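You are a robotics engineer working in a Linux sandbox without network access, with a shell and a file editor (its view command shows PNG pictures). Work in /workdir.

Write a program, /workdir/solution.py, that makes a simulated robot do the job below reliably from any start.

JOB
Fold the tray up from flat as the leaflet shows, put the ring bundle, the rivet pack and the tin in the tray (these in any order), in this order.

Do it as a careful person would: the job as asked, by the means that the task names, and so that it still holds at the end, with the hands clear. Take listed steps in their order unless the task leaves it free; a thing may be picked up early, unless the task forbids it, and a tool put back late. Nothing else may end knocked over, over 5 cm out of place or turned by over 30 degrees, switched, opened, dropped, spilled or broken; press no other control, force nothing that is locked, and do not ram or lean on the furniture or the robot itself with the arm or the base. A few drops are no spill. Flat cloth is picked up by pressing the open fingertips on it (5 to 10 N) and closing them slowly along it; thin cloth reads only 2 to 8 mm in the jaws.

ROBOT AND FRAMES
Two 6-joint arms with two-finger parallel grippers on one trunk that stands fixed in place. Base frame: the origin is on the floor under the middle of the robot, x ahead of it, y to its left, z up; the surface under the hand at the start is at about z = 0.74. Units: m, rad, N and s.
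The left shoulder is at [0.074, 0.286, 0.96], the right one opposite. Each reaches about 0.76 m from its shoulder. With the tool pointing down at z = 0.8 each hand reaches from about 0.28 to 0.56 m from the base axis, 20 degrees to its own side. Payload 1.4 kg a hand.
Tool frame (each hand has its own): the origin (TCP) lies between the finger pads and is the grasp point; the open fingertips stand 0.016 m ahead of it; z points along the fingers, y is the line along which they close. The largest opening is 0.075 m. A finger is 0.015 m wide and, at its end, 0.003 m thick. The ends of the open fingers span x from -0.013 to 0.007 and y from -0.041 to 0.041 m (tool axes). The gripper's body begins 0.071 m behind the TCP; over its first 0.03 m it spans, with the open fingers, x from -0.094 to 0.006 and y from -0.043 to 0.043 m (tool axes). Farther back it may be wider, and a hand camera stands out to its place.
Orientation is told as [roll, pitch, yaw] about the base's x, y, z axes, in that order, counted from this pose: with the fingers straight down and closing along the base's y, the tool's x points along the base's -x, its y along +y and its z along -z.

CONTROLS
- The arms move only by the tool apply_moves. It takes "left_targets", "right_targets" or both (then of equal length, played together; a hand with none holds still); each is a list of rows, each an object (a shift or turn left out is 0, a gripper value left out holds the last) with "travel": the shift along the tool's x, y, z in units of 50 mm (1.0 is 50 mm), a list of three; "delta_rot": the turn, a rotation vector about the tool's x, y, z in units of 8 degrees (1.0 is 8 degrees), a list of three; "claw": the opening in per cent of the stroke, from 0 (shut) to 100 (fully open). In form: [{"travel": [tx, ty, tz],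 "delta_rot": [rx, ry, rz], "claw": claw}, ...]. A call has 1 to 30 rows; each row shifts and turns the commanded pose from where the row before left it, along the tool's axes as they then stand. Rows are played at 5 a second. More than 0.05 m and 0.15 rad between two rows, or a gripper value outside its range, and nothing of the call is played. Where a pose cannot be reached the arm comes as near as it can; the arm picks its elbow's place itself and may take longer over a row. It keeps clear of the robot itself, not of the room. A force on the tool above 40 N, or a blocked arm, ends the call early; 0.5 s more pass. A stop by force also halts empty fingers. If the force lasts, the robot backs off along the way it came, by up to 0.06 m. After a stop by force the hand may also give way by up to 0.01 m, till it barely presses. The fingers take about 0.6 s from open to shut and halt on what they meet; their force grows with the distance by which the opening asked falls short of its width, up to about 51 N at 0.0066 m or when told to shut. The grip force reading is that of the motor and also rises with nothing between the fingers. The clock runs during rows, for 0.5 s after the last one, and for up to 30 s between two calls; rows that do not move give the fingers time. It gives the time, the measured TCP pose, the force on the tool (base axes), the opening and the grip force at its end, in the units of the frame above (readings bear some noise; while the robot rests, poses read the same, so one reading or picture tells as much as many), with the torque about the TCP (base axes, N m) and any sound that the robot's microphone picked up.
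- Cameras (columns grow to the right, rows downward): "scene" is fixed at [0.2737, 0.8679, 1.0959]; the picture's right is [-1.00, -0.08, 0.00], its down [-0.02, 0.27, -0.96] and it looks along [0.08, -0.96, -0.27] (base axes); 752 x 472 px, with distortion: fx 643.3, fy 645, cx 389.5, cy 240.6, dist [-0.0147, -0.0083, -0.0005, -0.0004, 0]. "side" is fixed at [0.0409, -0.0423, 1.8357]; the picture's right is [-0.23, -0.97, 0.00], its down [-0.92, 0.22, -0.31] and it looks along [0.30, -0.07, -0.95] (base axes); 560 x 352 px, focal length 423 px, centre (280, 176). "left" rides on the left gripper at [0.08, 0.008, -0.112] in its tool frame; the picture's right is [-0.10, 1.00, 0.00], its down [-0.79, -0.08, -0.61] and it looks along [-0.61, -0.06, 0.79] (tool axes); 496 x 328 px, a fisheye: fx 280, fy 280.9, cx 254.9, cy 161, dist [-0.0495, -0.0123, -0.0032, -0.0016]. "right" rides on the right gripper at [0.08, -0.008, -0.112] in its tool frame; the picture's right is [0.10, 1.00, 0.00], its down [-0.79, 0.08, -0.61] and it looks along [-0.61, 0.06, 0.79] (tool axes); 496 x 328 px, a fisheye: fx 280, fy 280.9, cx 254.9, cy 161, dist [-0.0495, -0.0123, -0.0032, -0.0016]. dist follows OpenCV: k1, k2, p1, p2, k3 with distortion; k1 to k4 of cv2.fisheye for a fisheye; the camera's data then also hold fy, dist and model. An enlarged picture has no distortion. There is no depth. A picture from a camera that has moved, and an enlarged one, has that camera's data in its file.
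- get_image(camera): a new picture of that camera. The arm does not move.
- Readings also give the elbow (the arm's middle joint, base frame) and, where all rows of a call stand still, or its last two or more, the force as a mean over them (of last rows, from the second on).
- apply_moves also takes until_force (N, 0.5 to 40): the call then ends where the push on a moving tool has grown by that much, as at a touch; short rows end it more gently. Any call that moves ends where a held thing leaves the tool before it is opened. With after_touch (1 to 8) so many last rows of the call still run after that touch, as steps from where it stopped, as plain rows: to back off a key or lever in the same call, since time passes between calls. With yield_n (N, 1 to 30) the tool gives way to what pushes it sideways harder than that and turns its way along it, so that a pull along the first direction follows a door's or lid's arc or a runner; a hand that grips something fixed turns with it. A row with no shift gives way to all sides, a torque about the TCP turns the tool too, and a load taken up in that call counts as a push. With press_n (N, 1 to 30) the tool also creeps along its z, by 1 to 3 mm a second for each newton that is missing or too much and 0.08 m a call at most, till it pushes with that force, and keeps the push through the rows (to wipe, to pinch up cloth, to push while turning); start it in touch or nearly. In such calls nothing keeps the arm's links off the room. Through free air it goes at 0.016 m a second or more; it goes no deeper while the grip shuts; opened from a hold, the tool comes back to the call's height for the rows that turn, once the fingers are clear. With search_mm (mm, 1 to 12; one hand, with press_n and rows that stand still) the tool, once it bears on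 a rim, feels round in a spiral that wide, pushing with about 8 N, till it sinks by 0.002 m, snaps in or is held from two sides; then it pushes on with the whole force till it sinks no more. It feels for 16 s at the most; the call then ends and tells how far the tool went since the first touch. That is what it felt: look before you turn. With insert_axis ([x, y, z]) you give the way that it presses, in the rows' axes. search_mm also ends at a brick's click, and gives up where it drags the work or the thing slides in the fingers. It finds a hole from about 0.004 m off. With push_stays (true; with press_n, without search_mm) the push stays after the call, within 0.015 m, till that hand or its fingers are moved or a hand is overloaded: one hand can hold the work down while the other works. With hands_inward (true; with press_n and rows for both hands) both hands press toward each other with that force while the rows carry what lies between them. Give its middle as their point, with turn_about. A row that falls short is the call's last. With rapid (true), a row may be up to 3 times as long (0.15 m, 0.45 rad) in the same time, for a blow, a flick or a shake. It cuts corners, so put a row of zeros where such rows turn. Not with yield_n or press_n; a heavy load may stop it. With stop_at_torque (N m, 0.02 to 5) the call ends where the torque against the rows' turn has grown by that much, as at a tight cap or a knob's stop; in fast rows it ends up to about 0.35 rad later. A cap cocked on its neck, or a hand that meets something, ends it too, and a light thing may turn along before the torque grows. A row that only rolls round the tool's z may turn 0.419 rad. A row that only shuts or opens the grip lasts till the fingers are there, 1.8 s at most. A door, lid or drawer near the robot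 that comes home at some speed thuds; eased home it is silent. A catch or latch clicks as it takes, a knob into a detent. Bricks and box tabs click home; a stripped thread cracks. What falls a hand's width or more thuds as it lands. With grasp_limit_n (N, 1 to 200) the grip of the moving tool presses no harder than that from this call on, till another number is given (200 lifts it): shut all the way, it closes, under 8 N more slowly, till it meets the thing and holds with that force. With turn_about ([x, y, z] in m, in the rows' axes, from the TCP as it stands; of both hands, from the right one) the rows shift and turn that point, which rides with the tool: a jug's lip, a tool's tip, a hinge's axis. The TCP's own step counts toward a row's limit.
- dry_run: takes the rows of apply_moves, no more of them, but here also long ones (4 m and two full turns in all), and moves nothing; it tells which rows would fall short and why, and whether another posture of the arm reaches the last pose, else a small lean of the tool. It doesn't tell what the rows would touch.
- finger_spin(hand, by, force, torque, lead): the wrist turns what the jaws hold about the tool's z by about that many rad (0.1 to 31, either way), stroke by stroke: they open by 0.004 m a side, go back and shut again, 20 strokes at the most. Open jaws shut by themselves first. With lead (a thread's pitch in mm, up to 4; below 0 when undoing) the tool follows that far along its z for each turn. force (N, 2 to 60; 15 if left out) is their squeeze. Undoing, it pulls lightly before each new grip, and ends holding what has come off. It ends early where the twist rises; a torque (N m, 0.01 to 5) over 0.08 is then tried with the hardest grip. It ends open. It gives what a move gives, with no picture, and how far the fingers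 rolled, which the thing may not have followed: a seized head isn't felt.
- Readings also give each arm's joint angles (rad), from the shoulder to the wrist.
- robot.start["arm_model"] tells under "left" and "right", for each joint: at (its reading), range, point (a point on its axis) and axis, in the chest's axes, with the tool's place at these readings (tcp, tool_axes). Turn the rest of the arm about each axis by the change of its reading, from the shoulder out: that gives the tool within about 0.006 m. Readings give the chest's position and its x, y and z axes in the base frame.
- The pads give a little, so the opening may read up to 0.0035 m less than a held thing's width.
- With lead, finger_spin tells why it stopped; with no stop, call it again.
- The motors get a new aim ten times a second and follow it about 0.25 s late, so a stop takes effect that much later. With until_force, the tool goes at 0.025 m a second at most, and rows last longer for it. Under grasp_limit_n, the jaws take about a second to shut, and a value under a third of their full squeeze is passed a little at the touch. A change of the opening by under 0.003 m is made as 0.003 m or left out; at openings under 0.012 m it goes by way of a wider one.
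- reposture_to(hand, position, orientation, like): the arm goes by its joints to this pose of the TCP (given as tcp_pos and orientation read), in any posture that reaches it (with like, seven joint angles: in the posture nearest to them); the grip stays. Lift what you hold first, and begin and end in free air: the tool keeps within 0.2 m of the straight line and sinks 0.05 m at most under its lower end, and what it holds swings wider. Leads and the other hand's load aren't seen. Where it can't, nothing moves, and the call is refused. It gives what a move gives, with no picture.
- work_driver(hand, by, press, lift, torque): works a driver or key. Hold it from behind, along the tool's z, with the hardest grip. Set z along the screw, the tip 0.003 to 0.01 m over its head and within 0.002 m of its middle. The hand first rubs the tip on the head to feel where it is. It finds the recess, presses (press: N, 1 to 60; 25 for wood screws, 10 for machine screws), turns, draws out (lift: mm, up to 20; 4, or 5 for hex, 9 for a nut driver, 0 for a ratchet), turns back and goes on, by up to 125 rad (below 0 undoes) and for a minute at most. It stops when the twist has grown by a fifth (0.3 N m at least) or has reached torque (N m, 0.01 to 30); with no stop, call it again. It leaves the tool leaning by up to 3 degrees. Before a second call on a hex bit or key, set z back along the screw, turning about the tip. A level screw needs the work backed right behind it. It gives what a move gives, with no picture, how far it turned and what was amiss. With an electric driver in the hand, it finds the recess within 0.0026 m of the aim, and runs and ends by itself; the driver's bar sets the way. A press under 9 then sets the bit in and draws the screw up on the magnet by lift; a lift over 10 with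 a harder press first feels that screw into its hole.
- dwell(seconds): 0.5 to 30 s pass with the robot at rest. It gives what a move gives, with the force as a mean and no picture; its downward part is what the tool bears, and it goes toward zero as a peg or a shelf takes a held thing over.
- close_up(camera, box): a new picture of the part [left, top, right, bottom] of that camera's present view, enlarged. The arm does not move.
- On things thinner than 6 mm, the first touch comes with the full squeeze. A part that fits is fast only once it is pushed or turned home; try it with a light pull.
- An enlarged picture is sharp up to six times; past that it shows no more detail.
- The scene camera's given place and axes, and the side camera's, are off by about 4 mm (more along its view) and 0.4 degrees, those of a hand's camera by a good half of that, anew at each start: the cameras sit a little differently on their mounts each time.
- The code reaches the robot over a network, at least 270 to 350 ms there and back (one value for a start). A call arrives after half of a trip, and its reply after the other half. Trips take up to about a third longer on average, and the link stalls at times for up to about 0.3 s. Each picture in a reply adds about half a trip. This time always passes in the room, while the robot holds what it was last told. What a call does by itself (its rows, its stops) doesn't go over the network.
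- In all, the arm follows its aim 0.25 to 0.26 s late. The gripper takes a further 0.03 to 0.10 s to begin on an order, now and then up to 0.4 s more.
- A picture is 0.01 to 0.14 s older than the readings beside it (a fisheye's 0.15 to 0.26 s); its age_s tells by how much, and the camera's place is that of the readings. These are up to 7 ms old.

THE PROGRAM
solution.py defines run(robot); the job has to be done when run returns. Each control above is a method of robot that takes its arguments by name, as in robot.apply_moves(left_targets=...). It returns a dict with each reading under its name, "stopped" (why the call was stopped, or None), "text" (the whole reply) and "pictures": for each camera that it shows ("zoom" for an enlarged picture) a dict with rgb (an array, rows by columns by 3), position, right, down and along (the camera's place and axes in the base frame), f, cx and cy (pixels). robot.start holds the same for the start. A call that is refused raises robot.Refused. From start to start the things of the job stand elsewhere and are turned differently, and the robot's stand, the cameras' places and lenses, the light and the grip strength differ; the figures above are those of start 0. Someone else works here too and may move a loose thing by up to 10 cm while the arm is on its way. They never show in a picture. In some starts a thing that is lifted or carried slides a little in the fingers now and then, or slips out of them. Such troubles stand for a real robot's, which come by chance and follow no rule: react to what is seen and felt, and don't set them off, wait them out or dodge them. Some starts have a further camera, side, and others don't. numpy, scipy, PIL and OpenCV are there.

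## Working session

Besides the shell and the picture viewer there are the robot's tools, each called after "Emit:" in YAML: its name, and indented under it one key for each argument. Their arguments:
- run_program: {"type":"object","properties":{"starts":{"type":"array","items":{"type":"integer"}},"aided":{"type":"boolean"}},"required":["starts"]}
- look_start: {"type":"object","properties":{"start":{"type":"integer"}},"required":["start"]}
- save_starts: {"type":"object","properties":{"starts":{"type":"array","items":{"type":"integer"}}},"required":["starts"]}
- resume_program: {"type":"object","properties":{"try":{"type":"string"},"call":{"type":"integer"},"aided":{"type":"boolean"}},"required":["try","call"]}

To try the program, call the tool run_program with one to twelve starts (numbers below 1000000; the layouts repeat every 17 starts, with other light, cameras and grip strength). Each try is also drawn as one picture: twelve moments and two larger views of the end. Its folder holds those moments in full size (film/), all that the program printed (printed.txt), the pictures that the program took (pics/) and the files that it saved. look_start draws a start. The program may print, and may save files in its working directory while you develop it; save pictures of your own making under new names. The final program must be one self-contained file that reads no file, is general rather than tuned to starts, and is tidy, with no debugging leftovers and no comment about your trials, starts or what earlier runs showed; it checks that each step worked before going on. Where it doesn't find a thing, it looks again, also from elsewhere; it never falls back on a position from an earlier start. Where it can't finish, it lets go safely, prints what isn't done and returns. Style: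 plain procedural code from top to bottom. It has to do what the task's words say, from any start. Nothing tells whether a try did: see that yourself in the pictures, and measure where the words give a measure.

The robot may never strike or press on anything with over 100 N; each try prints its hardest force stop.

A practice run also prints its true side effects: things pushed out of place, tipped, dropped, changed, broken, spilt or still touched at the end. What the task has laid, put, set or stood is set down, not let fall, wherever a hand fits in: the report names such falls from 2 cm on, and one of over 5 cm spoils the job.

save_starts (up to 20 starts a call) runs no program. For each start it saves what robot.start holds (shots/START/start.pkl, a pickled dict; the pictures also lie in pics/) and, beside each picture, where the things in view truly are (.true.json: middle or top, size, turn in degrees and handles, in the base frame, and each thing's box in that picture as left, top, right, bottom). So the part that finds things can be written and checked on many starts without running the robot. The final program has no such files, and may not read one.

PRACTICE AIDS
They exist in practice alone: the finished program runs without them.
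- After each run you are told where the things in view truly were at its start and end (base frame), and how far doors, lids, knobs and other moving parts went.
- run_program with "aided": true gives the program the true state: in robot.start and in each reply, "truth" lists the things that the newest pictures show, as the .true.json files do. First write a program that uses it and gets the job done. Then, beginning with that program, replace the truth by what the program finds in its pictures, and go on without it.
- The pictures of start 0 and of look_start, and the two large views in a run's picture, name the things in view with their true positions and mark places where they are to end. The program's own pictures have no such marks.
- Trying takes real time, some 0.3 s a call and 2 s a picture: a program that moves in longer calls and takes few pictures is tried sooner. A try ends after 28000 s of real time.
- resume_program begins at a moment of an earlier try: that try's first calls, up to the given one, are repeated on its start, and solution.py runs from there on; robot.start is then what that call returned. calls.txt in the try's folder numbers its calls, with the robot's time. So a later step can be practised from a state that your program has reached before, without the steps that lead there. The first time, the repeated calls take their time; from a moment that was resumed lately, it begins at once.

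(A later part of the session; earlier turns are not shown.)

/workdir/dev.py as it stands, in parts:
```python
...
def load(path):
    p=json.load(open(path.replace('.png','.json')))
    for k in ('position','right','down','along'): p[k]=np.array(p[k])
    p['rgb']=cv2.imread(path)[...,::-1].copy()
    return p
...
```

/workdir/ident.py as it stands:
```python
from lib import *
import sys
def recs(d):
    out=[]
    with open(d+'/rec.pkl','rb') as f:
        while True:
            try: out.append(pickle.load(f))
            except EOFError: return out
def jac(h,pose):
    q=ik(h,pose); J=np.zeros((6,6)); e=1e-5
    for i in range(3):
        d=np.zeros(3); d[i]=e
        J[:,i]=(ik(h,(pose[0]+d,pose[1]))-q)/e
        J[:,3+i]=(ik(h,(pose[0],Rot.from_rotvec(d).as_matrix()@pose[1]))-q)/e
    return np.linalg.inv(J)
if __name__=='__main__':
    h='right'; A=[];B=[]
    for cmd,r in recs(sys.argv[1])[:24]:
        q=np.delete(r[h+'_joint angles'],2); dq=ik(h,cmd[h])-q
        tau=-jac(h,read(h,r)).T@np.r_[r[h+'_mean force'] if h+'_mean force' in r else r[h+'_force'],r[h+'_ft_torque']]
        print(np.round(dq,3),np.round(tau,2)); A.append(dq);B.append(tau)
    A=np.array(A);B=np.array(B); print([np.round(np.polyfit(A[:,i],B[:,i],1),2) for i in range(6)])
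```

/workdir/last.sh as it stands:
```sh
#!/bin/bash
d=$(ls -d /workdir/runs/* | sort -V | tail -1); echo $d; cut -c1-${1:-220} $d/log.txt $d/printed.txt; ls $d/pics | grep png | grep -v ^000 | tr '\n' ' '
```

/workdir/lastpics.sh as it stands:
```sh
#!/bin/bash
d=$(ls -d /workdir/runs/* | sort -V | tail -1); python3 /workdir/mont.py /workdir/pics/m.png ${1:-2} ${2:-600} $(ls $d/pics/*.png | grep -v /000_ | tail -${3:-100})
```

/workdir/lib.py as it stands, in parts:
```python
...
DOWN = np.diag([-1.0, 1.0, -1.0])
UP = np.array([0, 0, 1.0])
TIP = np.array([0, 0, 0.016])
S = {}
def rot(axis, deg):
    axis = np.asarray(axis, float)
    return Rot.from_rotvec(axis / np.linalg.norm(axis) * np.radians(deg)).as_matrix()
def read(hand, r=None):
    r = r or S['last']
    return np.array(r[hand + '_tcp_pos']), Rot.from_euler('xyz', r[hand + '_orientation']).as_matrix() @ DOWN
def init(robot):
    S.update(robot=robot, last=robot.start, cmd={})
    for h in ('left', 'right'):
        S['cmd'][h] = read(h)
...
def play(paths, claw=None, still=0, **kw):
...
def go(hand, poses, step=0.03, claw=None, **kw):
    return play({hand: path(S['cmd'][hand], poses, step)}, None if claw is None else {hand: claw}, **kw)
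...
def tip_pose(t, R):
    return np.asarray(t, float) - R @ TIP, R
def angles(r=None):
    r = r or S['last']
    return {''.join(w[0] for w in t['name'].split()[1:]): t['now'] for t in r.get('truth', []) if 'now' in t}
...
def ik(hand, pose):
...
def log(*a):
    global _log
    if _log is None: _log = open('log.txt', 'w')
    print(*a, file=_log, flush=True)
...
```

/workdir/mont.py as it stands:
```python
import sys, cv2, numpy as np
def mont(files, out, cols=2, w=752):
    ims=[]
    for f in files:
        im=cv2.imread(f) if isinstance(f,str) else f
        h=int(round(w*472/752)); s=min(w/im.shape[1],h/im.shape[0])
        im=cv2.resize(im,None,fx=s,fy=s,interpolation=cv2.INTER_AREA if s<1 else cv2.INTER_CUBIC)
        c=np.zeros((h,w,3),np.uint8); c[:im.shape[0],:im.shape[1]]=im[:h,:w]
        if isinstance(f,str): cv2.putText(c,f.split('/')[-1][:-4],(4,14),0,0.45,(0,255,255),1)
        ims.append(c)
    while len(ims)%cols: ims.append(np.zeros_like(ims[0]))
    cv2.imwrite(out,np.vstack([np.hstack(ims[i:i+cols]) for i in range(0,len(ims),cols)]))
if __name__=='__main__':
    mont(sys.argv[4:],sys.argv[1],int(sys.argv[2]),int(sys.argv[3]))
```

View /workdir/pics/m.png

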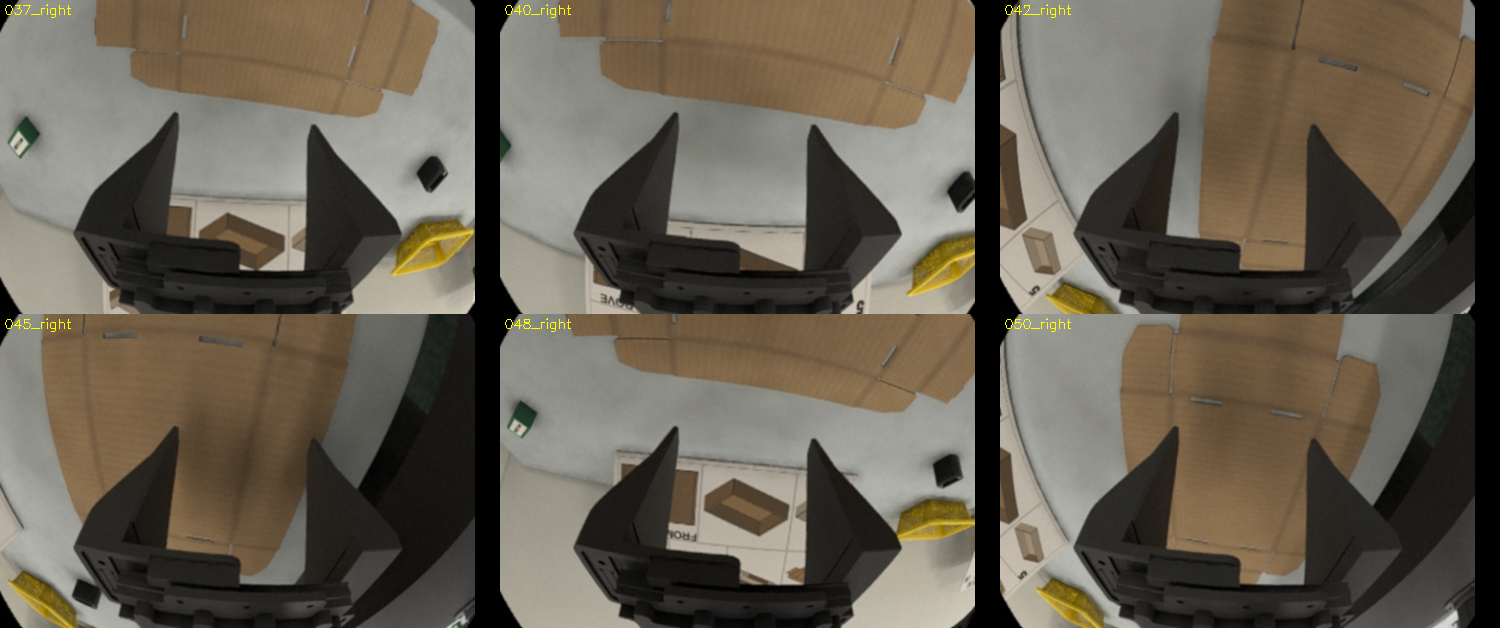

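```bash
cd /workdir
cat >> lib.py <<'EOF'
def fk(hand, q):
    s = 1.0 if hand == 'right' else -1.0
    az = q[0] * s; pitch = q[1] + q[2] + q[3]; side = (np.pi / 2 - q[4]) * s
    e = np.array([np.cos(az), np.sin(az), 0]); n = np.array([-e[1], e[0], 0])
    arm = lambda t: np.sin(t) * e + np.cos(t) * UP
    w = np.array([0.06, -0.3 * s, 0.96]) + 0.02 * e + 0.264 * arm(q[1]) + 0.2522 * arm(q[1] + q[2] - 0.24) + 0.074 * arm(pitch)
    a = np.cos(side) * arm(pitch) + np.sin(side) * n
    x0 = arm(pitch + np.pi / 2)
    x = np.cos(q[5] * s) * x0 + np.sin(q[5] * s) * np.cross(a, x0)
    R = np.column_stack([x, np.cross(a, x), a])
    return w - R @ [-0.044, 0, -0.166], R
STIFF = np.array([80.0, 80, 80, 11, 11, 10])
def loaded(hand, pose, force, at=TIP):
    q = ik(hand, pose); tau = np.zeros(6)
    for i in range(6):
        p, R = fk(hand, q + 1e-5 * np.eye(6)[i])
        tau[i] = (p + R @ at - pose[0] - pose[1] @ at) @ force / 1e-5
    return fk(hand, q + tau / STIFF)
from scipy.optimize import least_squares
from scipy.ndimage import map_coordinates
QUARTER = np.array([(0, 118.5), (99.5, 118.5), (99.5, 117), (135, 114.5), (159.3, 101), (159.3, 72), (155.5, 68), (153.5, 68), (153.5, 64), (207, 61), (207, 48), (209, 46), (209, 24), (207, 22), (207, 0)]) / 1000
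def outline_distance(uv):
    p = np.abs(uv)[:, None]
    a, d = QUARTER[:-1], np.diff(QUARTER, axis=0)
    t = np.clip(((p - a) * d).sum(-1) / (d * d).sum(-1), 0, 1)
    off = p - a - t[..., None] * d
    dist = np.linalg.norm(off, axis=-1); k = dist.argmin(1); i = np.arange(len(k))
    return dist[i, k] * np.sign(d[k, 0] * off[i, k, 1] - d[k, 1] * off[i, k, 0])
def axes(pic):
    return np.column_stack([pic['right'], pic['down'], pic['along']])
def rays(pic, px):
    K = np.array([[pic['f'], 0, pic['cx']], [0, pic.get('fy', pic['f']), pic['cy']], [0, 0, 1.0]])
    px = np.asarray(px, float).reshape(-1, 1, 2)
    if pic.get('model') == 'fisheye':
        n = cv2.fisheye.undistortPoints(px, K, np.asarray(pic['dist'], float))
    else:
        n = cv2.undistortPoints(px, K, np.asarray(pic.get('dist', np.zeros(5)), float))
    d = np.c_[n.reshape(-1, 2), np.ones(len(px))]
    return d / np.linalg.norm(d, axis=1)[:, None]
def card_edge(pic):
    im = cv2.GaussianBlur(pic['rgb'].astype(np.float32), (0, 0), 0.8) + 1
    lum = im.mean(2); warm = np.log(im[..., 0] / im[..., 2])
    grey = np.percentile(warm[lum > 0.6 * np.percentile(lum, 90)], 10)
    mask = ((warm > grey + 0.33) & (lum > 45)).astype(np.uint8)
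    n, lab, st, _ = cv2.connectedComponentsWithStats(cv2.morphologyEx(mask, cv2.MORPH_CLOSE, np.ones((5, 5), np.uint8)))
    mask = (lab == 1 + st[1:, 4].argmax()).astype(np.uint8)
    c = max(cv2.findContours(mask, cv2.RETR_EXTERNAL, cv2.CHAIN_APPROX_NONE)[0], key=len)[:, 0].astype(float)
    t = np.roll(c, -3, 0) - np.roll(c, 3, 0); nrm = np.c_[-t[:, 1], t[:, 0]] / (np.linalg.norm(t, axis=1)[:, None] + 1e-9)
    s = np.arange(-4, 4.01, 0.25); pts = c[:, None] + nrm[:, None] * s[:, None]
    samp = lambda ch: map_coordinates(ch, [pts[..., 1], pts[..., 0]], order=1, cval=0)
    b = samp(im[..., 0] - np.exp(grey) * im[..., 2]); l = samp(lum)
    ok = (l[:, -1] > 0.8 * l[:, 0]) & (l[:, 0] > 40) & (b[:, -1] < 0.45 * b[:, 0])
    frac = np.clip((b - b[:, -1:]) / (b[:, :1] - b[:, -1:] + 1e-6), 0, 1).mean(1)
    return (c + nrm * (frac * 8.25 - 4.125)[:, None])[ok]
def fit_hand(pic, tcp, centre, yaw, edge=None):
    """true pose of the hand given the blank's place: returns shift and turn about the TCP"""
    d = rays(pic, card_edge(pic) if edge is None else edge) @ axes(pic).T
    B = rot(UP, yaw)
    def res(x):
        Q = Rot.from_rotvec(x[3:]).as_matrix(); o = tcp + x[:3] + Q @ (pic['position'] - tcp); dd = d @ Q.T
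        k = (0.742 - o[2]) / np.minimum(dd[:, 2], -0.05)
        return np.r_[outline_distance(((o + dd * k[:, None] - centre) @ B)[:, :2]) / k * 280, x[:3] / 0.01, x[3:] / 0.1]
    x = np.zeros(6)
    for sc in (10, 3, 0.7):
        x = least_squares(res, x, loss='cauchy', f_scale=sc, x_scale=[0.01] * 3 + [0.05] * 3).x
    r = res(x)[:-6]
    return x, np.median(np.abs(r)), (np.abs(r) < 1).sum(), len(r)
EOF
python3 - <<'EOF'
from lib import *
from dev import load
from ident import recs
import glob
d='runs/008_start0'; R=recs(d)[-6:]
for f,(c,r) in zip(sorted(glob.glob(d+'/pics/0[1-9]*right.png')),R):
    p=load(f); x,m,n,N=fit_hand(p,read('right',r)[0],np.array([0.313,-0.029,0.742]),91.7)
    print(np.round(x[:3]*1000,1),np.round(np.degrees(x[3:]),1),round(m,2),n,N,'tool',np.round(np.degrees(read('right',r)[1].T@x[3:]),1))
import json
for s in range(17):
    st=pickle.load(open(f'shots/{s}/start.pkl','rb')); T={}
    for f in glob.glob(f'shots/{s}/pics/*.true.json'):
        for t in json.load(open(f))['things']: T[t['name']]=t
    o=str(s)
    for h in ('left','right'):
        try:
            x,m,n,N=fit_hand(st['pictures'][h],read(h,st)[0],np.array(T['tray']['centre']),T['tray']['yaw'])
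            o+=f" | {np.round(x[:3]*1000)} {np.round(np.degrees(x[3:]),1)} {m:.2f} {n}/{N}"
        except Exception as e: o+=' | '+str(e)[:20]
    print(o)
EOF
```

```text
[ 2.1  1.1 -1.5] [-0.1 -3.5  5.1] 0.18 522 523 tool [ 0.2 -3.4 -5.2]
[ 2.7  4.6 -0.7] [-1.  -2.9  4.9] 0.19 541 595 tool [ 1.1 -2.8 -5. ]
[6.7 6.8 2.2] [-0.7 -2.6  4.9] 0.1 417 419 tool [ 2.6  0.7 -4.9]
[4.8 8.2 0.7] [-0.1 -3.3  5.1] 0.11 454 456 tool [ 3.3  0.1 -5.1]
[1.  4.9 3. ] [-2.7 -3.1  4.1] 0.15 466 489 tool [ 0.7 -3.1 -4.9]
[4.7 9.1 3.7] [-0.8 -3.   5.1] 0.18 459 478 tool [ 3.   0.7 -5.2]
0 | [-4. -1. -4.] [ 1.4 -3.6 -0.4] 0.23 554/575 | [-2.  5.  2.] [-1.3 -3.7  5.1] 0.21 513/522
1 | [-6. -6.  3.] [-0.  -2.1  5.3] 0.18 542/553 | [-2. -5. -6.] [-1.5 -0.7  5.3] 0.14 550/555
2 | [-7.  1. -3.] [-1.9 -0.5  2.7] 0.13 486/487 | [-6.  5.  4.] [ 1.  -0.9  1.4] 0.16 517/529
3 | [ 2. 13. -1.] [4.4 1.6 1.5] 0.15 630/634 | [-5.  2.  6.] [-0.6  1.7 -2.2] 0.16 531/541
4 | [ 3.  4. 10.] [ 2.6  1.5 -0.7] 0.19 401/404 | [-6. -6.  2.] [-0.3  1.  -1.4] 0.13 389/392
5 | [-10.  -4.   1.] [-0.8 -2.2  1.1] 0.17 530/534 | [4. 3. 7.] [-0.7 -3.9  0.2] 0.17 327/336
6 | [-4.  2.  2.] [ 1.4  1.5 -1.6] 0.13 525/526 | [4. 6. 2.] [-0.6 -2.5  1.9] 0.14 322/328
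7 | [-7.  6.  4.] [1.4 1.7 1.4] 0.23 270/305 | [-7. -1.  5.] [-2.2  1.  -0.6] 0.16 510/523
8 | [-1.  6. -1.] [2.2 3.2 0.1] 0.14 506/512 | [ 0. -3. -4.] [-1.3 -0.8  2.8] 0.13 597/606
9 | [-2. -6.  1.] [ 1.3 -4.2  1.9] 0.19 567/573 | [ 1. -8.  4.] [-3.3  4.1  1.5] 0.16 470/478
10 | [-5. -5. -2.] [-0.6 -3.5 -0.2] 0.12 537/554 | [ 2. -6. -6.] [-2.   0.2  1.3] 0.13 558/562
11 | [-3. -1.  3.] [ 3.8 -0.9 -4.1] 0.22 511/521 | [-7.  6. -2.] [ 0.7 -2.6  0. ] 0.16 627/635
12 | [2. 5. 0.] [-1.5  0.7  0.4] 0.11 468/469 | [-1.  1. 31.] [-10.7   1.1  10.5] 2.09 25/77
13 | [-5. -7.  2.] [-0.9 -5.1  0. ] 0.16 584/593 | [-8. 16. -8.] [ 2.8 -4.2 -5.3] 0.16 523/526
14 | [ 0. -1. -1.] [-1.  -1.4  0.8] 0.16 682/688 | [-1. 11. -4.] [ 0.6 -2.7  2.1] 0.12 501/503
15 | [ 4. -1.  5.] [ 1.4  0.5 -1.6] 0.19 418/427 | [-7. -1. -1.] [ 0.1 -2.   5.6] 0.20 552/557
16 | [-2.  5. -5.] [ 3.3 -0.7 -5.2] 0.15 559/568 | [-8.  2.  7.] [-0.7  1.2 -2.9] 0.10 158/158
```

```bash
cd /workdir
cat >> lib.py <<'EOF'
def tray_truth():
    t = [t for t in S['last']['truth'] if t['name'] == 'tray'][0]
    return np.array(t['centre']), t['yaw']
def look(hand, centre, yaw):
    pic = S['robot'].get_image(camera=hand)['pictures'][hand]
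    x, m, n, N = fit_hand(pic, read(hand)[0], centre, yaw)
    S.setdefault('cal', {})[hand] = (x[:3], Rot.from_rotvec(x[3:]).as_matrix())
    log('look', hand, np.round(x[:3] * 1000, 1), np.round(np.degrees(x[3:]), 1), round(m, 2), n, N)
def want(hand, tip, R, force=None, at=TIP):
    d, Q = S.get('cal', {}).get(hand, (np.zeros(3), np.eye(3)))
    pose = (np.asarray(tip, float) - R @ at - d, Q.T @ R)
    return pose if force is None else loaded(hand, pose, np.asarray(force, float), at)
def true_tip(hand, at=TIP):
    d, Q = S.get('cal', {}).get(hand, (np.zeros(3), np.eye(3))); p, R = read(hand)
    return p + d + Q @ R @ at
def show(tag, hand, at=TIP):
    r = S['last']; p, R = read(hand); c = S['cmd'][hand]
    f = lambda v, k=1, d=1: ' '.join('%.*f' % (d, x * k) for x in v)
    an = ' '.join('%s=%.0f' % kv for kv in sorted(angles().items()) if abs(kv[1]) > 0.6)
    t = true_tip(hand, at)
    if 'frame' in S: t = (t - S['frame'][0]) @ S['frame'][1]
    log(f"{tag:9s} {hand[0]} [{f(t, 1000)}] F[{f(r.get(hand + '_mean force', r[hand + '_force']), 1, 0)}] w{r[hand + '_grip_width'] * 1000:.0f}", an, r['stopped'] or '')
EOF
cat > exp.py <<'EOF'
def run(robot):
    init(robot)
    c=np.array([0.313,-0.029,0.740]); a=np.radians(91.7); u=np.array([np.cos(a),np.sin(a),0]); v=np.array([np.sin(a),-np.cos(a),0])
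    S['frame']=(c,np.column_stack([u,v,UP]))
    P=lambda a,b,z: c+a*u+b*v+z*UP
    R=rot(UP,1.7)@DOWN
    go('left',[tip_pose(P(0.085,0.0,0.05),R)],claw=0,still=2); look('left',c,91.7)
    go('right',[tip_pose(P(-0.15,0.05,0.12),R),tip_pose(P(-0.06,0.12,0.04),R)],claw=0,still=2); look('right',c,91.7)
    go('left',[want('left',P(0.085,0,0.002),R),want('left',P(0.085,0,0.002),R,-25*UP)],step=0.01,still=2); show('hold','left')
    h='right'; at=np.array([0.006,0,0.016])
    go(h,[want(h,P(-0.06,0.124,0.01),R,None,at)],step=0.01,still=2); show('hover',h,at); look(h,c,91.7)
    go(h,[want(h,P(-0.06,0.124,0.0),R,-3*UP,at)],step=0.005,still=2); show('down',h,at)
    z0=true_tip(h,at)[2]-0.74
    for f in (2,4,6,8):
        go(h,[want(h,P(-0.06,0.1185,z0),R,-1.5*UP-f*v,at)],step=0.005,still=2); show('push %d'%f,h,at)
    robot.close_up(camera=h,box=[200,70,320,150])
    for ph in (0,2,4,6,10,15,20,30,40,50,60):
        q=np.radians(ph); d=v*np.cos(q)+UP*np.sin(q)
        go(h,[want(h,P(-0.06,0.066,z0)+0.0525*d,R,-8*d,at)],step=0.004,still=2); show('arc %d'%ph,h,at)
    robot.get_image(camera='right')
    for b in (0.085,0.07,0.06,0.05,0.04):
        go(h,[want(h,P(-0.06,b,0.035),R,None,at)],step=0.005,still=2); show('in %.3f'%b,h,at)
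    go(h,[want(h,P(-0.06,0.13,0.035),R,None,at)],step=0.01,still=2); show('back',h,at)
    S['last']=robot.dwell(seconds=10); show('wait','left')
    robot.get_image(camera='scene')
EOF
cat lib.py exp.py > solution.py
```

```text
(no output)
```

Emit:
run_program:
  starts: [0]
  aided: true

```text
start 0: the program ran to its end; ended at 64 s after 33 calls; force stops 0; side effects: kit tray is still touched; picture: runs/009_start0/film.png
truly, at the start (base frame, m): tray middle [0.313, -0.029, 0.741], turned 92.0 degrees; ring bundle middle [0.479, 0.303, 0.761], turned 171.0 degrees; tray inside top [0.309, -0.029, 0.742], turned 92.0 degrees; rivet pack middle [0.542, -0.419, 0.756], turned 128.0 degrees; tin middle [0.258, -0.441, 0.756], turned -117.0 degrees; tray right outer wall middle [0.308, 0.098, 0.741], turned to 0.0 degrees (shut 90.0, open 0.0); tray right back ear middle [0.218, 0.096, 0.741], turned to 0.0 degrees (shut 90.0, open 0.0); tray back wall middle [0.221, -0.032, 0.741], turned to 0.0 degrees (shut 90.0, open 0.0); tray right wall top middle [0.307, 0.126, 0.741], turned to 0.0 degrees (shut 90.0, open 0.0); tray right inner wall middle [0.306, 0.154, 0.741], turned to 0.0 degrees (shut 90.0, open 0.0); tray right front ear middle [0.399, 0.102, 0.741], turned to 0.0 degrees (shut 90.0, open 0.0); tray front wall middle [0.405, -0.026, 0.741], turned to 0.0 degrees (shut 90.0, open 0.0); tray left wall top middle [0.318, -0.184, 0.741], turned to 0.0 degrees (shut 90.0, open 0.0); tray left outer wall middle [0.317, -0.156, 0.741], turned to 0.0 degrees (shut 90.0, open 0.0); tray left inner wall middle [0.319, -0.212, 0.741], turned to 0.0 degrees (shut 90.0, open 0.0); tray left back ear middle [0.226, -0.16, 0.741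], turned to 0.0 degrees (shut 90.0, open 0.0)
truly, at the end (base frame, m): tray middle [0.297, -0.026, 0.741], turned 83.0 degrees; ring bundle middle [0.479, 0.303, 0.761], turned 171.0 degrees; tray inside top [0.293, -0.025, 0.742], turned 83.0 degrees; rivet pack middle [0.542, -0.419, 0.756], turned 128.0 degrees; tin middle [0.258, -0.441, 0.756], turned -117.0 degrees; tray right outer wall middle [0.312, 0.1, 0.741], turned to 0.0 degrees (shut 90.0, open 0.0); tray right wall top middle [0.315, 0.128, 0.741], turned to 0.0 degrees (shut 90.0, open 0.0); tray front wall middle [0.388, -0.037, 0.741], turned to 0.0 degrees (shut 90.0, open 0.0); tray right inner wall middle [0.319, 0.156, 0.741], turned to 0.0 degrees (shut 90.0, open 0.0); tray right front ear middle [0.402, 0.09, 0.741], turned to 0.0 degrees (shut 90.0, open 0.0); tray right back ear middle [0.222, 0.112, 0.741], turned to 0.0 degrees (shut 90.0, open 0.0); tray left front ear middle [0.372, -0.163, 0.741], turned to 0.1 degrees (shut 90.0, open 0.0); tray back wall middle [0.206, -0.015, 0.741], turned to 0.0 degrees (shut 90.0, open 0.0); tray left outer wall middle [0.282, -0.152, 0.741], turned to 0.1 degrees (shut 90.0, open 0.0); tray left wall top middle [0.279, -0.18, 0.741], turned to 0.0 degrees (shut 90.0, open 0.0); tray left inner wall middle [0.275, -0.208, 0.741], turned to 0.0 degrees (shut 90.0, open 0.0)
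truly, parts that move: tray right outer wall turns from 90 (shut) to 0 (open) degrees: 0 at the start, 0 to 0 on the way, 0 at the end; tray right back ear turns from 90 (shut) to 0 (open) degrees: 0 at the start, 0 to 0 on the way, 0 at the end; tray back wall turns from 90 (shut) to 0 (open) degrees: 0 at the start, 0 to 0 on the way, 0 at the end; tray right wall top turns from 90 (shut) to 0 (open) degrees: 0 at the start, 0 to 0 on the way, 0 at the end; tray right inner wall turns from 90 (shut) to 0 (open) degrees: 0 at the start, 0 to 0 on the way, 0 at the end; tray right front ear turns from 90 (shut) to 0 (open) degrees: 0 at the start, 0 to 0 on the way, 0 at the end; tray front wall turns from 90 (shut) to 0 (open) degrees: 0 at the start, 0 to 0 on the way, 0 at the end; tray left wall top turns from 90 (shut) to 0 (open) degrees: 0 at the start, 0 to 0 on the way, 0 at the end
```

```bash
cd /workdir; ./last.sh; ./lastpics.sh 3 500 3
```

```text
/workdir/runs/009_start0
look left [ 0.4 -0.9 -3. ] [ 1.6 -2.9 -0.6] 0.22 500 534
look right [3. 2. 0.] [-1.3 -3.7  4.7] 0.1 424 433
hold      l [87.2 -0.3 -1.2] F[-2 0 24] w0  
hover     r [-59.7 124.1 12.1] F[-6 -2 0] w0  
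look right [ 2.7  2.6 -0.5] [-0.9 -3.5  5.1] 0.12 528 546
down      r [-59.9 124.6 0.9] F[-4 -2 4] w0  
push 2    r [-59.4 120.3 0.9] F[7 2 1] w0  
push 4    r [-60.0 117.3 1.3] F[3 -0 2] w0  
push 6    r [-61.0 115.0 1.2] F[8 1 1] w0  
push 8    r [-63.8 99.6 2.6] F[3 -1 2] w0  
arc 0     r [-65.6 94.5 3.2] F[3 -0 1] w0  
arc 2     r [-65.7 94.0 3.3] F[4 -1 0] w0  
arc 4     r [-66.0 93.5 3.4] F[6 1 -0] w0  
arc 6     r [-66.4 92.9 3.5] F[6 1 -1] w0  
arc 10    r [-67.5 92.0 3.6] F[7 1 -1] w0  
arc 15    r [-70.6 61.4 12.2] F[-0 -1 -1] w0  
arc 20    r [-70.8 60.4 13.1] F[3 1 -2] w0  
arc 30    r [-71.3 59.6 17.2] F[4 2 -1] w0  
arc 40    r [-70.6 60.0 21.3] F[4 1 -1] w0  
arc 50    r [-69.9 60.4 24.8] F[4 2 -1] w0  
arc 60    r [-69.4 61.9 28.0] F[6 3 -2] w0  
in 0.085  r [-60.3 84.2 32.5] F[3 1 -1] w0  
in 0.070  r [-61.4 69.3 33.1] F[5 2 -1] w0  
in 0.060  r [-60.5 59.3 33.0] F[4 2 -1] w0  
in 0.050  r [-60.6 48.7 33.1] F[2 0 -1] w0  
in 0.040  r [-60.4 39.4 33.4] F[4 2 -1] w0  
back      r [-57.6 129.8 37.7] F[-5 -2 1] w0  
wait      l [89.5 -2.7 -1.0] F[-1 0 23] w0  
002_left.png 005_right.png 009_right.png 016_zoom.png 031_right.png 042_scene.png 
```

View /workdir/pics/m.png

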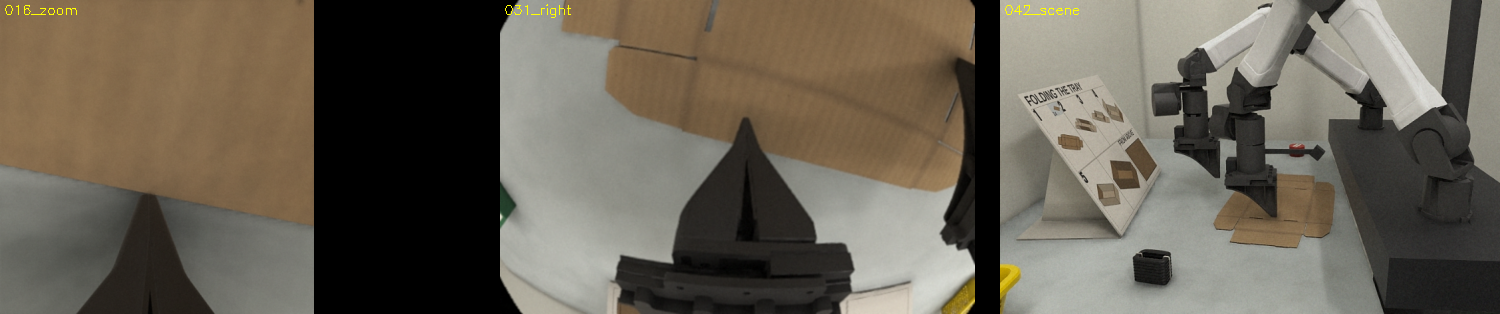

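```bash
cd /workdir
cat > exp.py <<'EOF'
def run(robot):
    init(robot)
    c=np.array([0.313,-0.029,0.740]); a=np.radians(91.7); u=np.array([np.cos(a),np.sin(a),0]); v=np.array([np.sin(a),-np.cos(a),0])
    S['frame']=(c,np.column_stack([u,v,UP]))
    P=lambda a,b,z: c+a*u+b*v+z*UP
    R=rot(UP,91.7)@DOWN; h='right'
    go('left',[tip_pose([0.3,0.25,0.9],DOWN)])
    go(h,[tip_pose(P(-0.15,0.05,0.12),rot(UP,45)@DOWN),tip_pose(P(-0.03,0.09,0.04),R)],claw=100,still=2); look(h,c,91.7)
    A=lambda w: np.array([0,w/2+0.0015,0.016]); B=lambda w: np.array([0,-w/2,0.016])
    W=lambda: S['last'][h+'_grip_width']
    def sh(tag):
        show(tag,h,A(W())); log('     B',np.round((true_tip(h,B(W()))-c)@S['frame'][1]*1000,1),S['last'][h+'_grasp_force'],W())
    Rt=lambda t: rot(u,-t)@R
    go(h,[want(h,P(-0.03,0.050,0.012),Rt(-2),None,A(0.075))],step=0.01,still=2); look(h,c,91.7); sh('hover')
    go(h,[want(h,P(-0.03,0.050,0.002),Rt(-2),None,A(0.075)),want(h,P(-0.03,0.050,0.002),Rt(-2),-10*UP,A(0.04))],step=0.005,still=2) if 0 else None
    base=want(h,P(-0.03,0.050,0.002),Rt(-2),None,A(0.075))
    go(h,[base,loaded(h,base,-12*UP)],step=0.005,still=2); sh('down')
    robot.close_up(camera=h,box=[150,70,360,170])
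    go(h,[S['cmd'][h]],claw=60,grasp_limit_n=8,still=6); sh('close')
    robot.close_up(camera=h,box=[150,70,360,170])
    pa=true_tip(h,A(W()))
    for t in (-1,0,2,4,7,10,15,20,25,30):
        go(h,[want(h,pa,Rt(t),-16*UP,A(W()))],step=0.004,still=2); sh('tilt %d'%t)
        if t in (4,15,30): robot.close_up(camera=h,box=[150,70,360,170])
    go(h,[S['cmd'][h]],claw=100,still=4); sh('open')
    robot.get_image(camera='scene')
EOF
cat lib.py exp.py > solution.py
```

```text
(no output)
```

Emit:
run_program:
  starts: [0]
  aided: true

```text
start 0: the program ran to its end; ended at 39 s after 24 calls; force stops 0; side effects: kit tray front is still touched; picture: runs/010_start0/film.png
truly, at the start (base frame, m): tray middle [0.313, -0.029, 0.741], turned 92.0 degrees; ring bundle middle [0.479, 0.303, 0.761], turned 171.0 degrees; tray inside top [0.309, -0.029, 0.742], turned 92.0 degrees; rivet pack middle [0.542, -0.419, 0.756], turned 128.0 degrees; tin middle [0.258, -0.441, 0.756], turned -117.0 degrees; tray right outer wall middle [0.308, 0.098, 0.741], turned to 0.0 degrees (shut 90.0, open 0.0); tray right back ear middle [0.218, 0.096, 0.741], turned to 0.0 degrees (shut 90.0, open 0.0); tray back wall middle [0.221, -0.032, 0.741], turned to 0.0 degrees (shut 90.0, open 0.0); tray right wall top middle [0.307, 0.126, 0.741], turned to 0.0 degrees (shut 90.0, open 0.0); tray right inner wall middle [0.306, 0.154, 0.741], turned to 0.0 degrees (shut 90.0, open 0.0); tray right front ear middle [0.399, 0.102, 0.741], turned to 0.0 degrees (shut 90.0, open 0.0); tray front wall middle [0.405, -0.026, 0.741], turned to 0.0 degrees (shut 90.0, open 0.0); tray left wall top middle [0.318, -0.184, 0.741], turned to 0.0 degrees (shut 90.0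, open 0.0); tray left outer wall middle [0.317, -0.156, 0.741], turned to 0.0 degrees (shut 90.0, open 0.0); tray left inner wall middle [0.319, -0.212, 0.741], turned to 0.0 degrees (shut 90.0, open 0.0); tray left back ear middle [0.226, -0.16, 0.741], turned to 0.0 degrees (shut 90.0, open 0.0)
truly, at the end (base frame, m): tray middle [0.315, -0.028, 0.741], turned 92.0 degrees; ring bundle middle [0.479, 0.303, 0.761], turned 171.0 degrees; tray inside top [0.311, -0.028, 0.742], turned 92.0 degrees; rivet pack middle [0.542, -0.419, 0.756], turned 128.0 degrees; tin middle [0.258, -0.441, 0.756], turned -117.0 degrees; tray front wall middle [0.407, -0.025, 0.741], turned to 0.0 degrees (shut 90.0, open 0.0); tray left front ear middle [0.411, -0.153, 0.741], turned to 0.1 degrees (shut 90.0, open 0.0); tray left outer wall middle [0.32, -0.155, 0.741], turned to 0.0 degrees (shut 90.0, open 0.0); tray right front ear middle [0.401, 0.103, 0.741], turned to 0.1 degrees (shut 90.0, open 0.0); tray left wall top middle [0.321, -0.184, 0.741], turned to -0.0 degrees (shut 90.0, open 0.0); tray left inner wall middle [0.322, -0.211, 0.741], turned to -0.0 degrees (shut 90.0, open 0.0); tray right outer wall middle [0.311, 0.099, 0.741], turned to 0.1 degrees (shut 90.0, open 0.0); tray back wall middle [0.223, -0.032, 0.741], turned to -0.0 degrees (shut 90.0, open 0.0); tray right inner wall middle [0.309, 0.155, 0.741], turned to -0.0 degrees (shut 90.0, open 0.0); tray right wall top middle [0.31, 0.127, 0.741], turned to -0.0 degrees (shut 90.0, open 0.0); tray left back ear middle [0.23, -0.159, 0.741], turned to -0.0 degrees (shut 90.0, open 0.0)
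truly, parts that move: tray right outer wall turns from 90 (shut) to 0 (open) degrees: 0 at the start, 0 to 0.1 on the way, 0.1 at the end; tray right back ear turns from 90 (shut) to 0 (open) degrees: 0 at the start, 0 to 0 on the way, 0 at the end; tray back wall turns from 90 (shut) to 0 (open) degrees: 0 at the start, 0 to 0 on the way, -0 at the end; tray right wall top turns from 90 (shut) to 0 (open) degrees: 0 at the start, 0 to 0 on the way, -0 at the end; tray right inner wall turns from 90 (shut) to 0 (open) degrees: 0 at the start, 0 to 0 on the way, -0 at the end; tray right front ear turns from 90 (shut) to 0 (open) degrees: 0 at the start, 0 to 0.1 on the way, 0.1 at the end; tray front wall turns from 90 (shut) to 0 (open) degrees: 0 at the start, 0 to 0 on the way, 0 at the end; tray left wall top turns from 90 (shut) to 0 (open) degrees: 0 at the start, 0 to 0 on the way, -0 at the end
```

```bash
cd /workdir; ./last.sh; ./lastpics.sh 3 500 6
```

```text
/workdir/runs/010_start0
look right [6.6 7.3 2. ] [-0.6 -2.7  4.9] 0.09 397 401
look right [3.7 2.8 9.2] [-0.4 -5.4  5.2] 0.08 353 358
hover     r [-34.0 46.3 18.8] F[-1 -0 1] w75  
     B [-33.2 122.8  20.3] 0.1 0.075
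down      r [-30.6 48.4 12.5] F[-4 -1 16] w74  
     B [-30.9 124.3  10. ] 0.0 0.0745
close     r [-30.1 72.5 8.9] F[-3 -1 15] w46  
     B [-30.1 119.6   9.1] 6.9 0.0456
tilt -1   r [-30.6 75.0 8.8] F[-2 0 16] w44  
     B [-30.6 120.7   9. ] 0.2 0.0442
tilt 0    r [-30.4 74.8 8.8] F[2 2 16] w44  
     B [-30.3 120.5   9.4] 1.5 0.0442
tilt 2    r [-30.1 74.3 8.6] F[3 2 15] w44  
     B [-30.  120.   10.4] 0.4 0.0442
tilt 4    r [-30.0 74.4 8.0] F[3 2 15] w44  
     B [-29.8 119.9  11.6] 0.0 0.0441
tilt 7    r [-29.8 74.1 7.1] F[2 1 15] w44  
     B [-29.5 119.3  12.8] 0.1 0.0441
tilt 10   r [-29.7 74.1 6.9] F[2 1 14] w44  
     B [-29.4 118.8  14.9] 0.1 0.0439
tilt 15   r [-29.7 74.3 6.0] F[2 2 13] w44  
     B [-29.4 118.1  17.9] 0.1 0.0438
tilt 20   r [-29.3 74.5 5.2] F[2 1 12] w44  
     B [-29.2 117.   20.6] 0.1 0.0437
tilt 25   r [-29.2 74.7 4.2] F[2 1 12] w44  
     B [-29.2 115.6  23.4] 0.0 0.0437
tilt 30   r [-29.3 74.9 3.6] F[4 2 11] w44  
     B [-29.6 113.9  26.1] 0.1 0.0435
open      r [-29.1 73.4 1.9] F[3 -0 12] w74  
     B [-30.  137.1  42.7] 0.1 0.0741
004_right.png 006_right.png 009_zoom.png 011_zoom.png 017_zoom.png 022_zoom.png 027_zoom.png 030_scene.png 
```

View /workdir/pics/m.png

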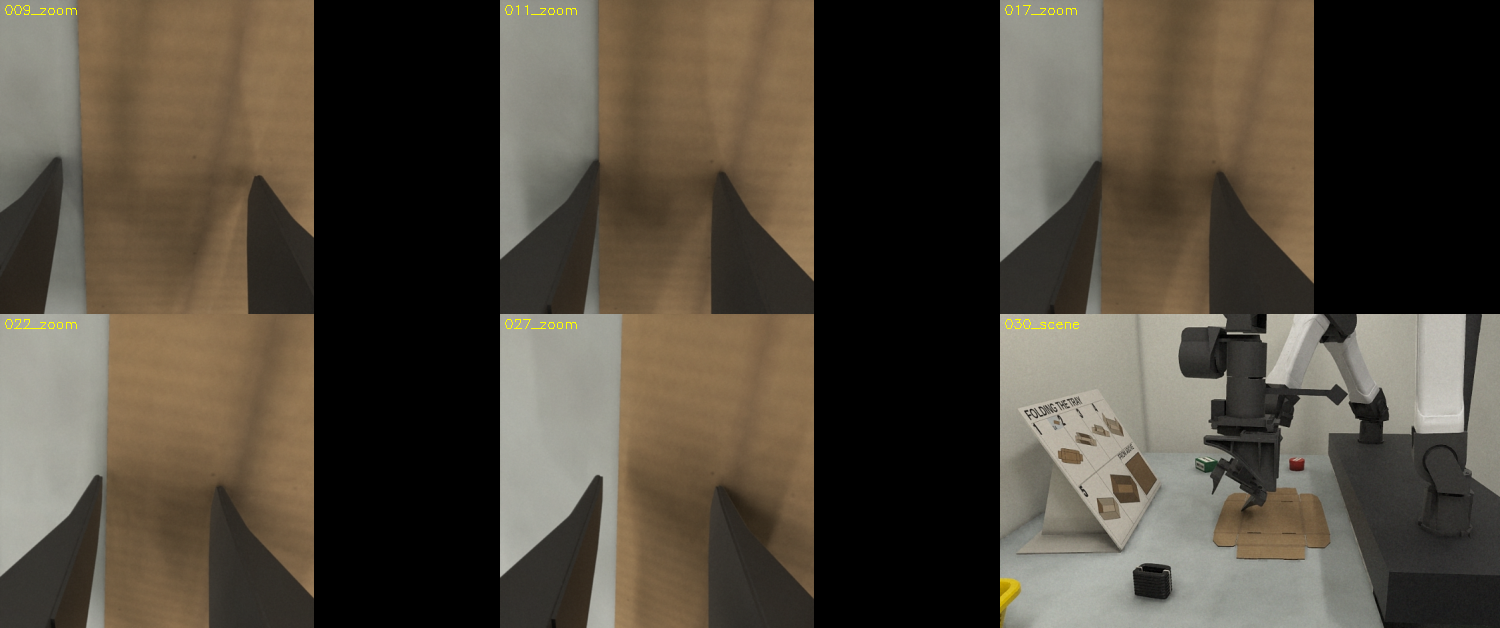

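```bash
cd /workdir; cat > exp.py <<'EOF'
def run(robot):
    init(robot)
    c=np.array([0.313,-0.029,0.740]); a=np.radians(91.7); u=np.array([np.cos(a),np.sin(a),0]); v=np.array([np.sin(a),-np.cos(a),0])
    S['frame']=(c,np.column_stack([u,v,UP]))
    P=lambda a,b,z: c+a*u+b*v+z*UP
    R=rot(UP,91.7)@DOWN; h='right'
    go('left',[tip_pose([0.3,0.25,0.9],DOWN)])
    go(h,[tip_pose(P(-0.15,0.05,0.12),rot(UP,45)@DOWN),tip_pose(P(-0.06,0.09,0.04),R)],claw=100,still=2); look(h,c,91.7)
    A=lambda w: np.array([0,w/2+0.0015,0.016]); B=lambda w: np.array([0,-w/2,0.016])
    W=lambda: S['last'][h+'_grip_width']
    def sh(tag):
        show(tag,h,A(W())); log('     B',np.round((true_tip(h,B(W()))-c)@S['frame'][1]*1000,1),S['last'][h+'_grasp_force'],W())
    Rt=lambda t: rot(u,-t)@R
    U=-0.03
    go(h,[want(h,P(U,0.047,0.012),Rt(0),None,A(0.075))],step=0.01,still=2); sh('hover')
    go(h,[want(h,P(U,0.047,0.002),Rt(0),None,A(0.075)),want(h,P(U,0.047,0.002),Rt(0),-15*UP,A(0.075))],step=0.005,still=2); sh('down')
    pa=true_tip(h,A(W()))
    for t in (-1,-2,-3,-4):
        go(h,[want(h,pa,Rt(t),-15*UP,A(W()))],step=0.004,still=2); sh('tilt %d'%t)
    go(h,[want(h,pa,Rt(-2.5),-15*UP,A(W()))],step=0.004,still=2); sh('tilt')
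    robot.close_up(camera=h,box=[150,70,360,170])
    for w in (0.071,0.067,0.063):
        go(h,[want(h,pa,Rt(-2.5),-15*UP,A(w))],claw=w/0.00075,still=3); sh('close')
    robot.close_up(camera=h,box=[150,70,360,170])
    go(h,[S['cmd'][h]],claw=70,grasp_limit_n=8,still=5); sh('limit')
    pa=true_tip(h,A(W()))
    for t in (-1,0,2,4,7,10,15,20,25,30):
        go(h,[want(h,pa,Rt(t),-18*UP,A(W()))],step=0.004,still=2); sh('tilt %d'%t)
        if t in (4,15,30): robot.close_up(camera=h,box=[150,70,360,170])
    go(h,[S['cmd'][h]],claw=100,still=4); sh('open')
    robot.get_image(camera='scene')
EOF
cat lib.py exp.py > solution.py
```

```text
(no output)
```

Emit:
run_program:
  starts: [0]
  aided: true

```text
start 0: the program ran to its end; ended at 55 s after 31 calls; force stops 0; side effects: kit tray is still touched; picture: runs/011_start0/film.png
truly, at the start (base frame, m): tray middle [0.313, -0.029, 0.741], turned 92.0 degrees; ring bundle middle [0.479, 0.303, 0.761], turned 171.0 degrees; tray inside top [0.309, -0.029, 0.742], turned 92.0 degrees; rivet pack middle [0.542, -0.419, 0.756], turned 128.0 degrees; tin middle [0.258, -0.441, 0.756], turned -117.0 degrees; tray right outer wall middle [0.308, 0.098, 0.741], turned to 0.0 degrees (shut 90.0, open 0.0); tray right back ear middle [0.218, 0.096, 0.741], turned to 0.0 degrees (shut 90.0, open 0.0); tray back wall middle [0.221, -0.032, 0.741], turned to 0.0 degrees (shut 90.0, open 0.0); tray right wall top middle [0.307, 0.126, 0.741], turned to 0.0 degrees (shut 90.0, open 0.0); tray right inner wall middle [0.306, 0.154, 0.741], turned to 0.0 degrees (shut 90.0, open 0.0); tray right front ear middle [0.399, 0.102, 0.741], turned to 0.0 degrees (shut 90.0, open 0.0); tray front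 wall middle [0.405, -0.026, 0.741], turned to 0.0 degrees (shut 90.0, open 0.0); tray left wall top middle [0.318, -0.184, 0.741], turned to 0.0 degrees (shut 90.0, open 0.0); tray left outer wall middle [0.317, -0.156, 0.741], turned to 0.0 degrees (shut 90.0, open 0.0); tray left inner wall middle [0.319, -0.212, 0.741], turned to 0.0 degrees (shut 90.0, open 0.0); tray left back ear middle [0.226, -0.16, 0.741], turned to 0.0 degrees (shut 90.0, open 0.0)
truly, at the end (base frame, m): tray middle [0.312, -0.028, 0.741], turned 92.0 degrees; ring bundle middle [0.479, 0.303, 0.761], turned 171.0 degrees; tray inside top [0.308, -0.028, 0.742], turned 92.0 degrees; rivet pack middle [0.542, -0.419, 0.756], turned 128.0 degrees; tin middle [0.258, -0.441, 0.756], turned -117.0 degrees; tray front wall middle [0.404, -0.025, 0.742], turned to 3.3 degrees (shut 90.0, open 0.0); tray left front ear middle [0.406, -0.153, 0.742], turned to 0.0 degrees (shut 90.0, open 0.0); tray left outer wall middle [0.316, -0.155, 0.741], turned to 0.2 degrees (shut 90.0, open 0.0); tray left wall top middle [0.317, -0.183, 0.741], turned to -0.0 degrees (shut 90.0, open 0.0); tray right front ear middle [0.398, 0.102, 0.742], turned to 0.0 degrees (shut 90.0, open 0.0); tray left inner wall middle [0.318, -0.211, 0.741], turned to -0.0 degrees (shut 90.0, open 0.0); tray back wall middle [0.22, -0.031, 0.741], turned to 0.0 degrees (shut 90.0, open 0.0); tray right outer wall middle [0.308, 0.099, 0.741], turned to 0.1 degrees (shut 90.0, open 0.0); tray left back ear middle [0.226, -0.159, 0.741], turned to 0.1 degrees (shut 90.0, open 0.0); tray right inner wall middle [0.306, 0.155, 0.741], turned to 0.0 degrees (shut 90.0, open 0.0); tray right wall top middle [0.307, 0.127, 0.741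], turned to 0.0 degrees (shut 90.0, open 0.0)
truly, parts that move: tray right outer wall turns from 90 (shut) to 0 (open) degrees: 0 at the start, 0 to 0.1 on the way, 0.1 at the end; tray right back ear turns from 90 (shut) to 0 (open) degrees: 0 at the start, 0 to 0 on the way, 0 at the end; tray back wall turns from 90 (shut) to 0 (open) degrees: 0 at the start, 0 to 0 on the way, 0 at the end; tray right wall top turns from 90 (shut) to 0 (open) degrees: 0 at the start, 0 to 0 on the way, 0 at the end; tray right inner wall turns from 90 (shut) to 0 (open) degrees: 0 at the start, 0 to 0 on the way, 0 at the end; tray right front ear turns from 90 (shut) to 0 (open) degrees: 0 at the start, 0 to 0 on the way, 0 at the end; tray front wall turns from 90 (shut) to 0 (open) degrees: 0 at the start, 0 to 15.3 on the way, 3.3 at the end; tray left wall top turns from 90 (shut) to 0 (open) degrees: 0 at the start, 0 to 0 on the way, -0 at the end
```

```bash
cd /workdir; ./last.sh; ./lastpics.sh 3 400 6
```

```text
/workdir/runs/011_start0
look right [6.7 7.  2.2] [-0.7 -2.5  4.9] 0.11 413 415
hover     r [-30.6 46.3 13.4] F[-4 -3 0] w75  
     B [-30.4 122.8  13.5] 0.1 0.075
down      r [-29.9 47.5 2.5] F[1 1 15] w75  
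     B [-29.8 124.    2.9] 0.1 0.075
tilt -1   r [-30.2 47.8 2.6] F[-3 -1 15] w75  
     B [-30.1 124.3   2.4] 0.0 0.075
tilt -2   r [-30.4 47.7 3.2] F[-3 -1 15] w75  
     B [-30.4 124.1   1.4] 0.1 0.075
tilt -3   r [-30.4 48.3 3.3] F[-6 -3 15] w74  
     B [-30.2 124.3   0.6] 0.0 0.0745
tilt -4   r [-30.3 48.4 4.0] F[-7 -2 15] w74  
     B [-30.3 124.4   0.7] 0.1 0.0745
tilt      r [-30.3 48.2 3.0] F[1 2 14] w75  
     B [-30.1 124.6   0.8] 0.1 0.075
close     r [-30.2 48.9 3.0] F[-1 0 15] w71  
     B [-30.  121.4   0.6] 0.3 0.0711
close     r [-30.0 48.8 3.3] F[2 2 14] w69  
     B [-29.8 119.1   0.9] 8.9 0.0688
close     r [-29.4 51.8 3.3] F[2 1 14] w64 fw=1 
     B [-28.9 117.6   1.5] 8.2 0.0643
limit     r [-29.4 51.9 3.2] F[1 1 14] w64 fw=1 
     B [-28.9 117.7   1.6] 7.7 0.0643
tilt -1   r [-29.9 52.4 2.9] F[2 2 18] w64 fw=2 
     B [-29.6 118.2   1.9] 7.8 0.0643
tilt 0    r [-30.0 52.4 2.6] F[2 2 17] w64 fw=3 
     B [-29.5 118.1   3. ] 7.9 0.0642
tilt 2    r [-29.8 52.2 2.1] F[2 2 16] w64 fw=5 
     B [-29.3 117.8   4.2] 6.9 0.0642
tilt 4    r [-29.6 52.1 1.6] F[2 2 17] w64 fw=8 
     B [-29.2 117.5   6.1] 6.3 0.064
tilt 7    r [-29.6 51.9 0.9] F[3 2 16] w64 fw=12 
     B [-29.1 116.8   8.9] 5.0 0.0639
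tilt 10   r [-29.1 54.3 0.2] F[1 0 16] w61 fw=15 
     B [-28.5 115.9  11.4] 6.7 0.0611
tilt 15   r [-29.6 55.7 -0.7] F[1 1 15] w52 fw=3 
     B [-29.3 107.8  13.3] 0.0 0.0525
tilt 20   r [-28.9 55.2 -1.9] F[2 1 14] w52 fw=3 
     B [-28.7 105.7  17. ] 0.1 0.0524
tilt 25   r [-28.7 55.4 -3.1] F[3 1 12] w52 fw=3 
     B [-28.9 103.6  20.1] 0.0 0.052
tilt 30   r [-28.8 55.5 -3.6] F[3 1 12] w52 fw=3 
     B [-29.5 101.7  23.4] 0.1 0.052
open      r [-28.5 54.2 -4.4] F[4 0 13] w74 fw=3 
     B [-29.4 118.   36. ] 0.1 0.074
004_right.png 014_zoom.png 019_zoom.png 027_zoom.png 032_zoom.png 037_zoom.png 039_scene.png 
```

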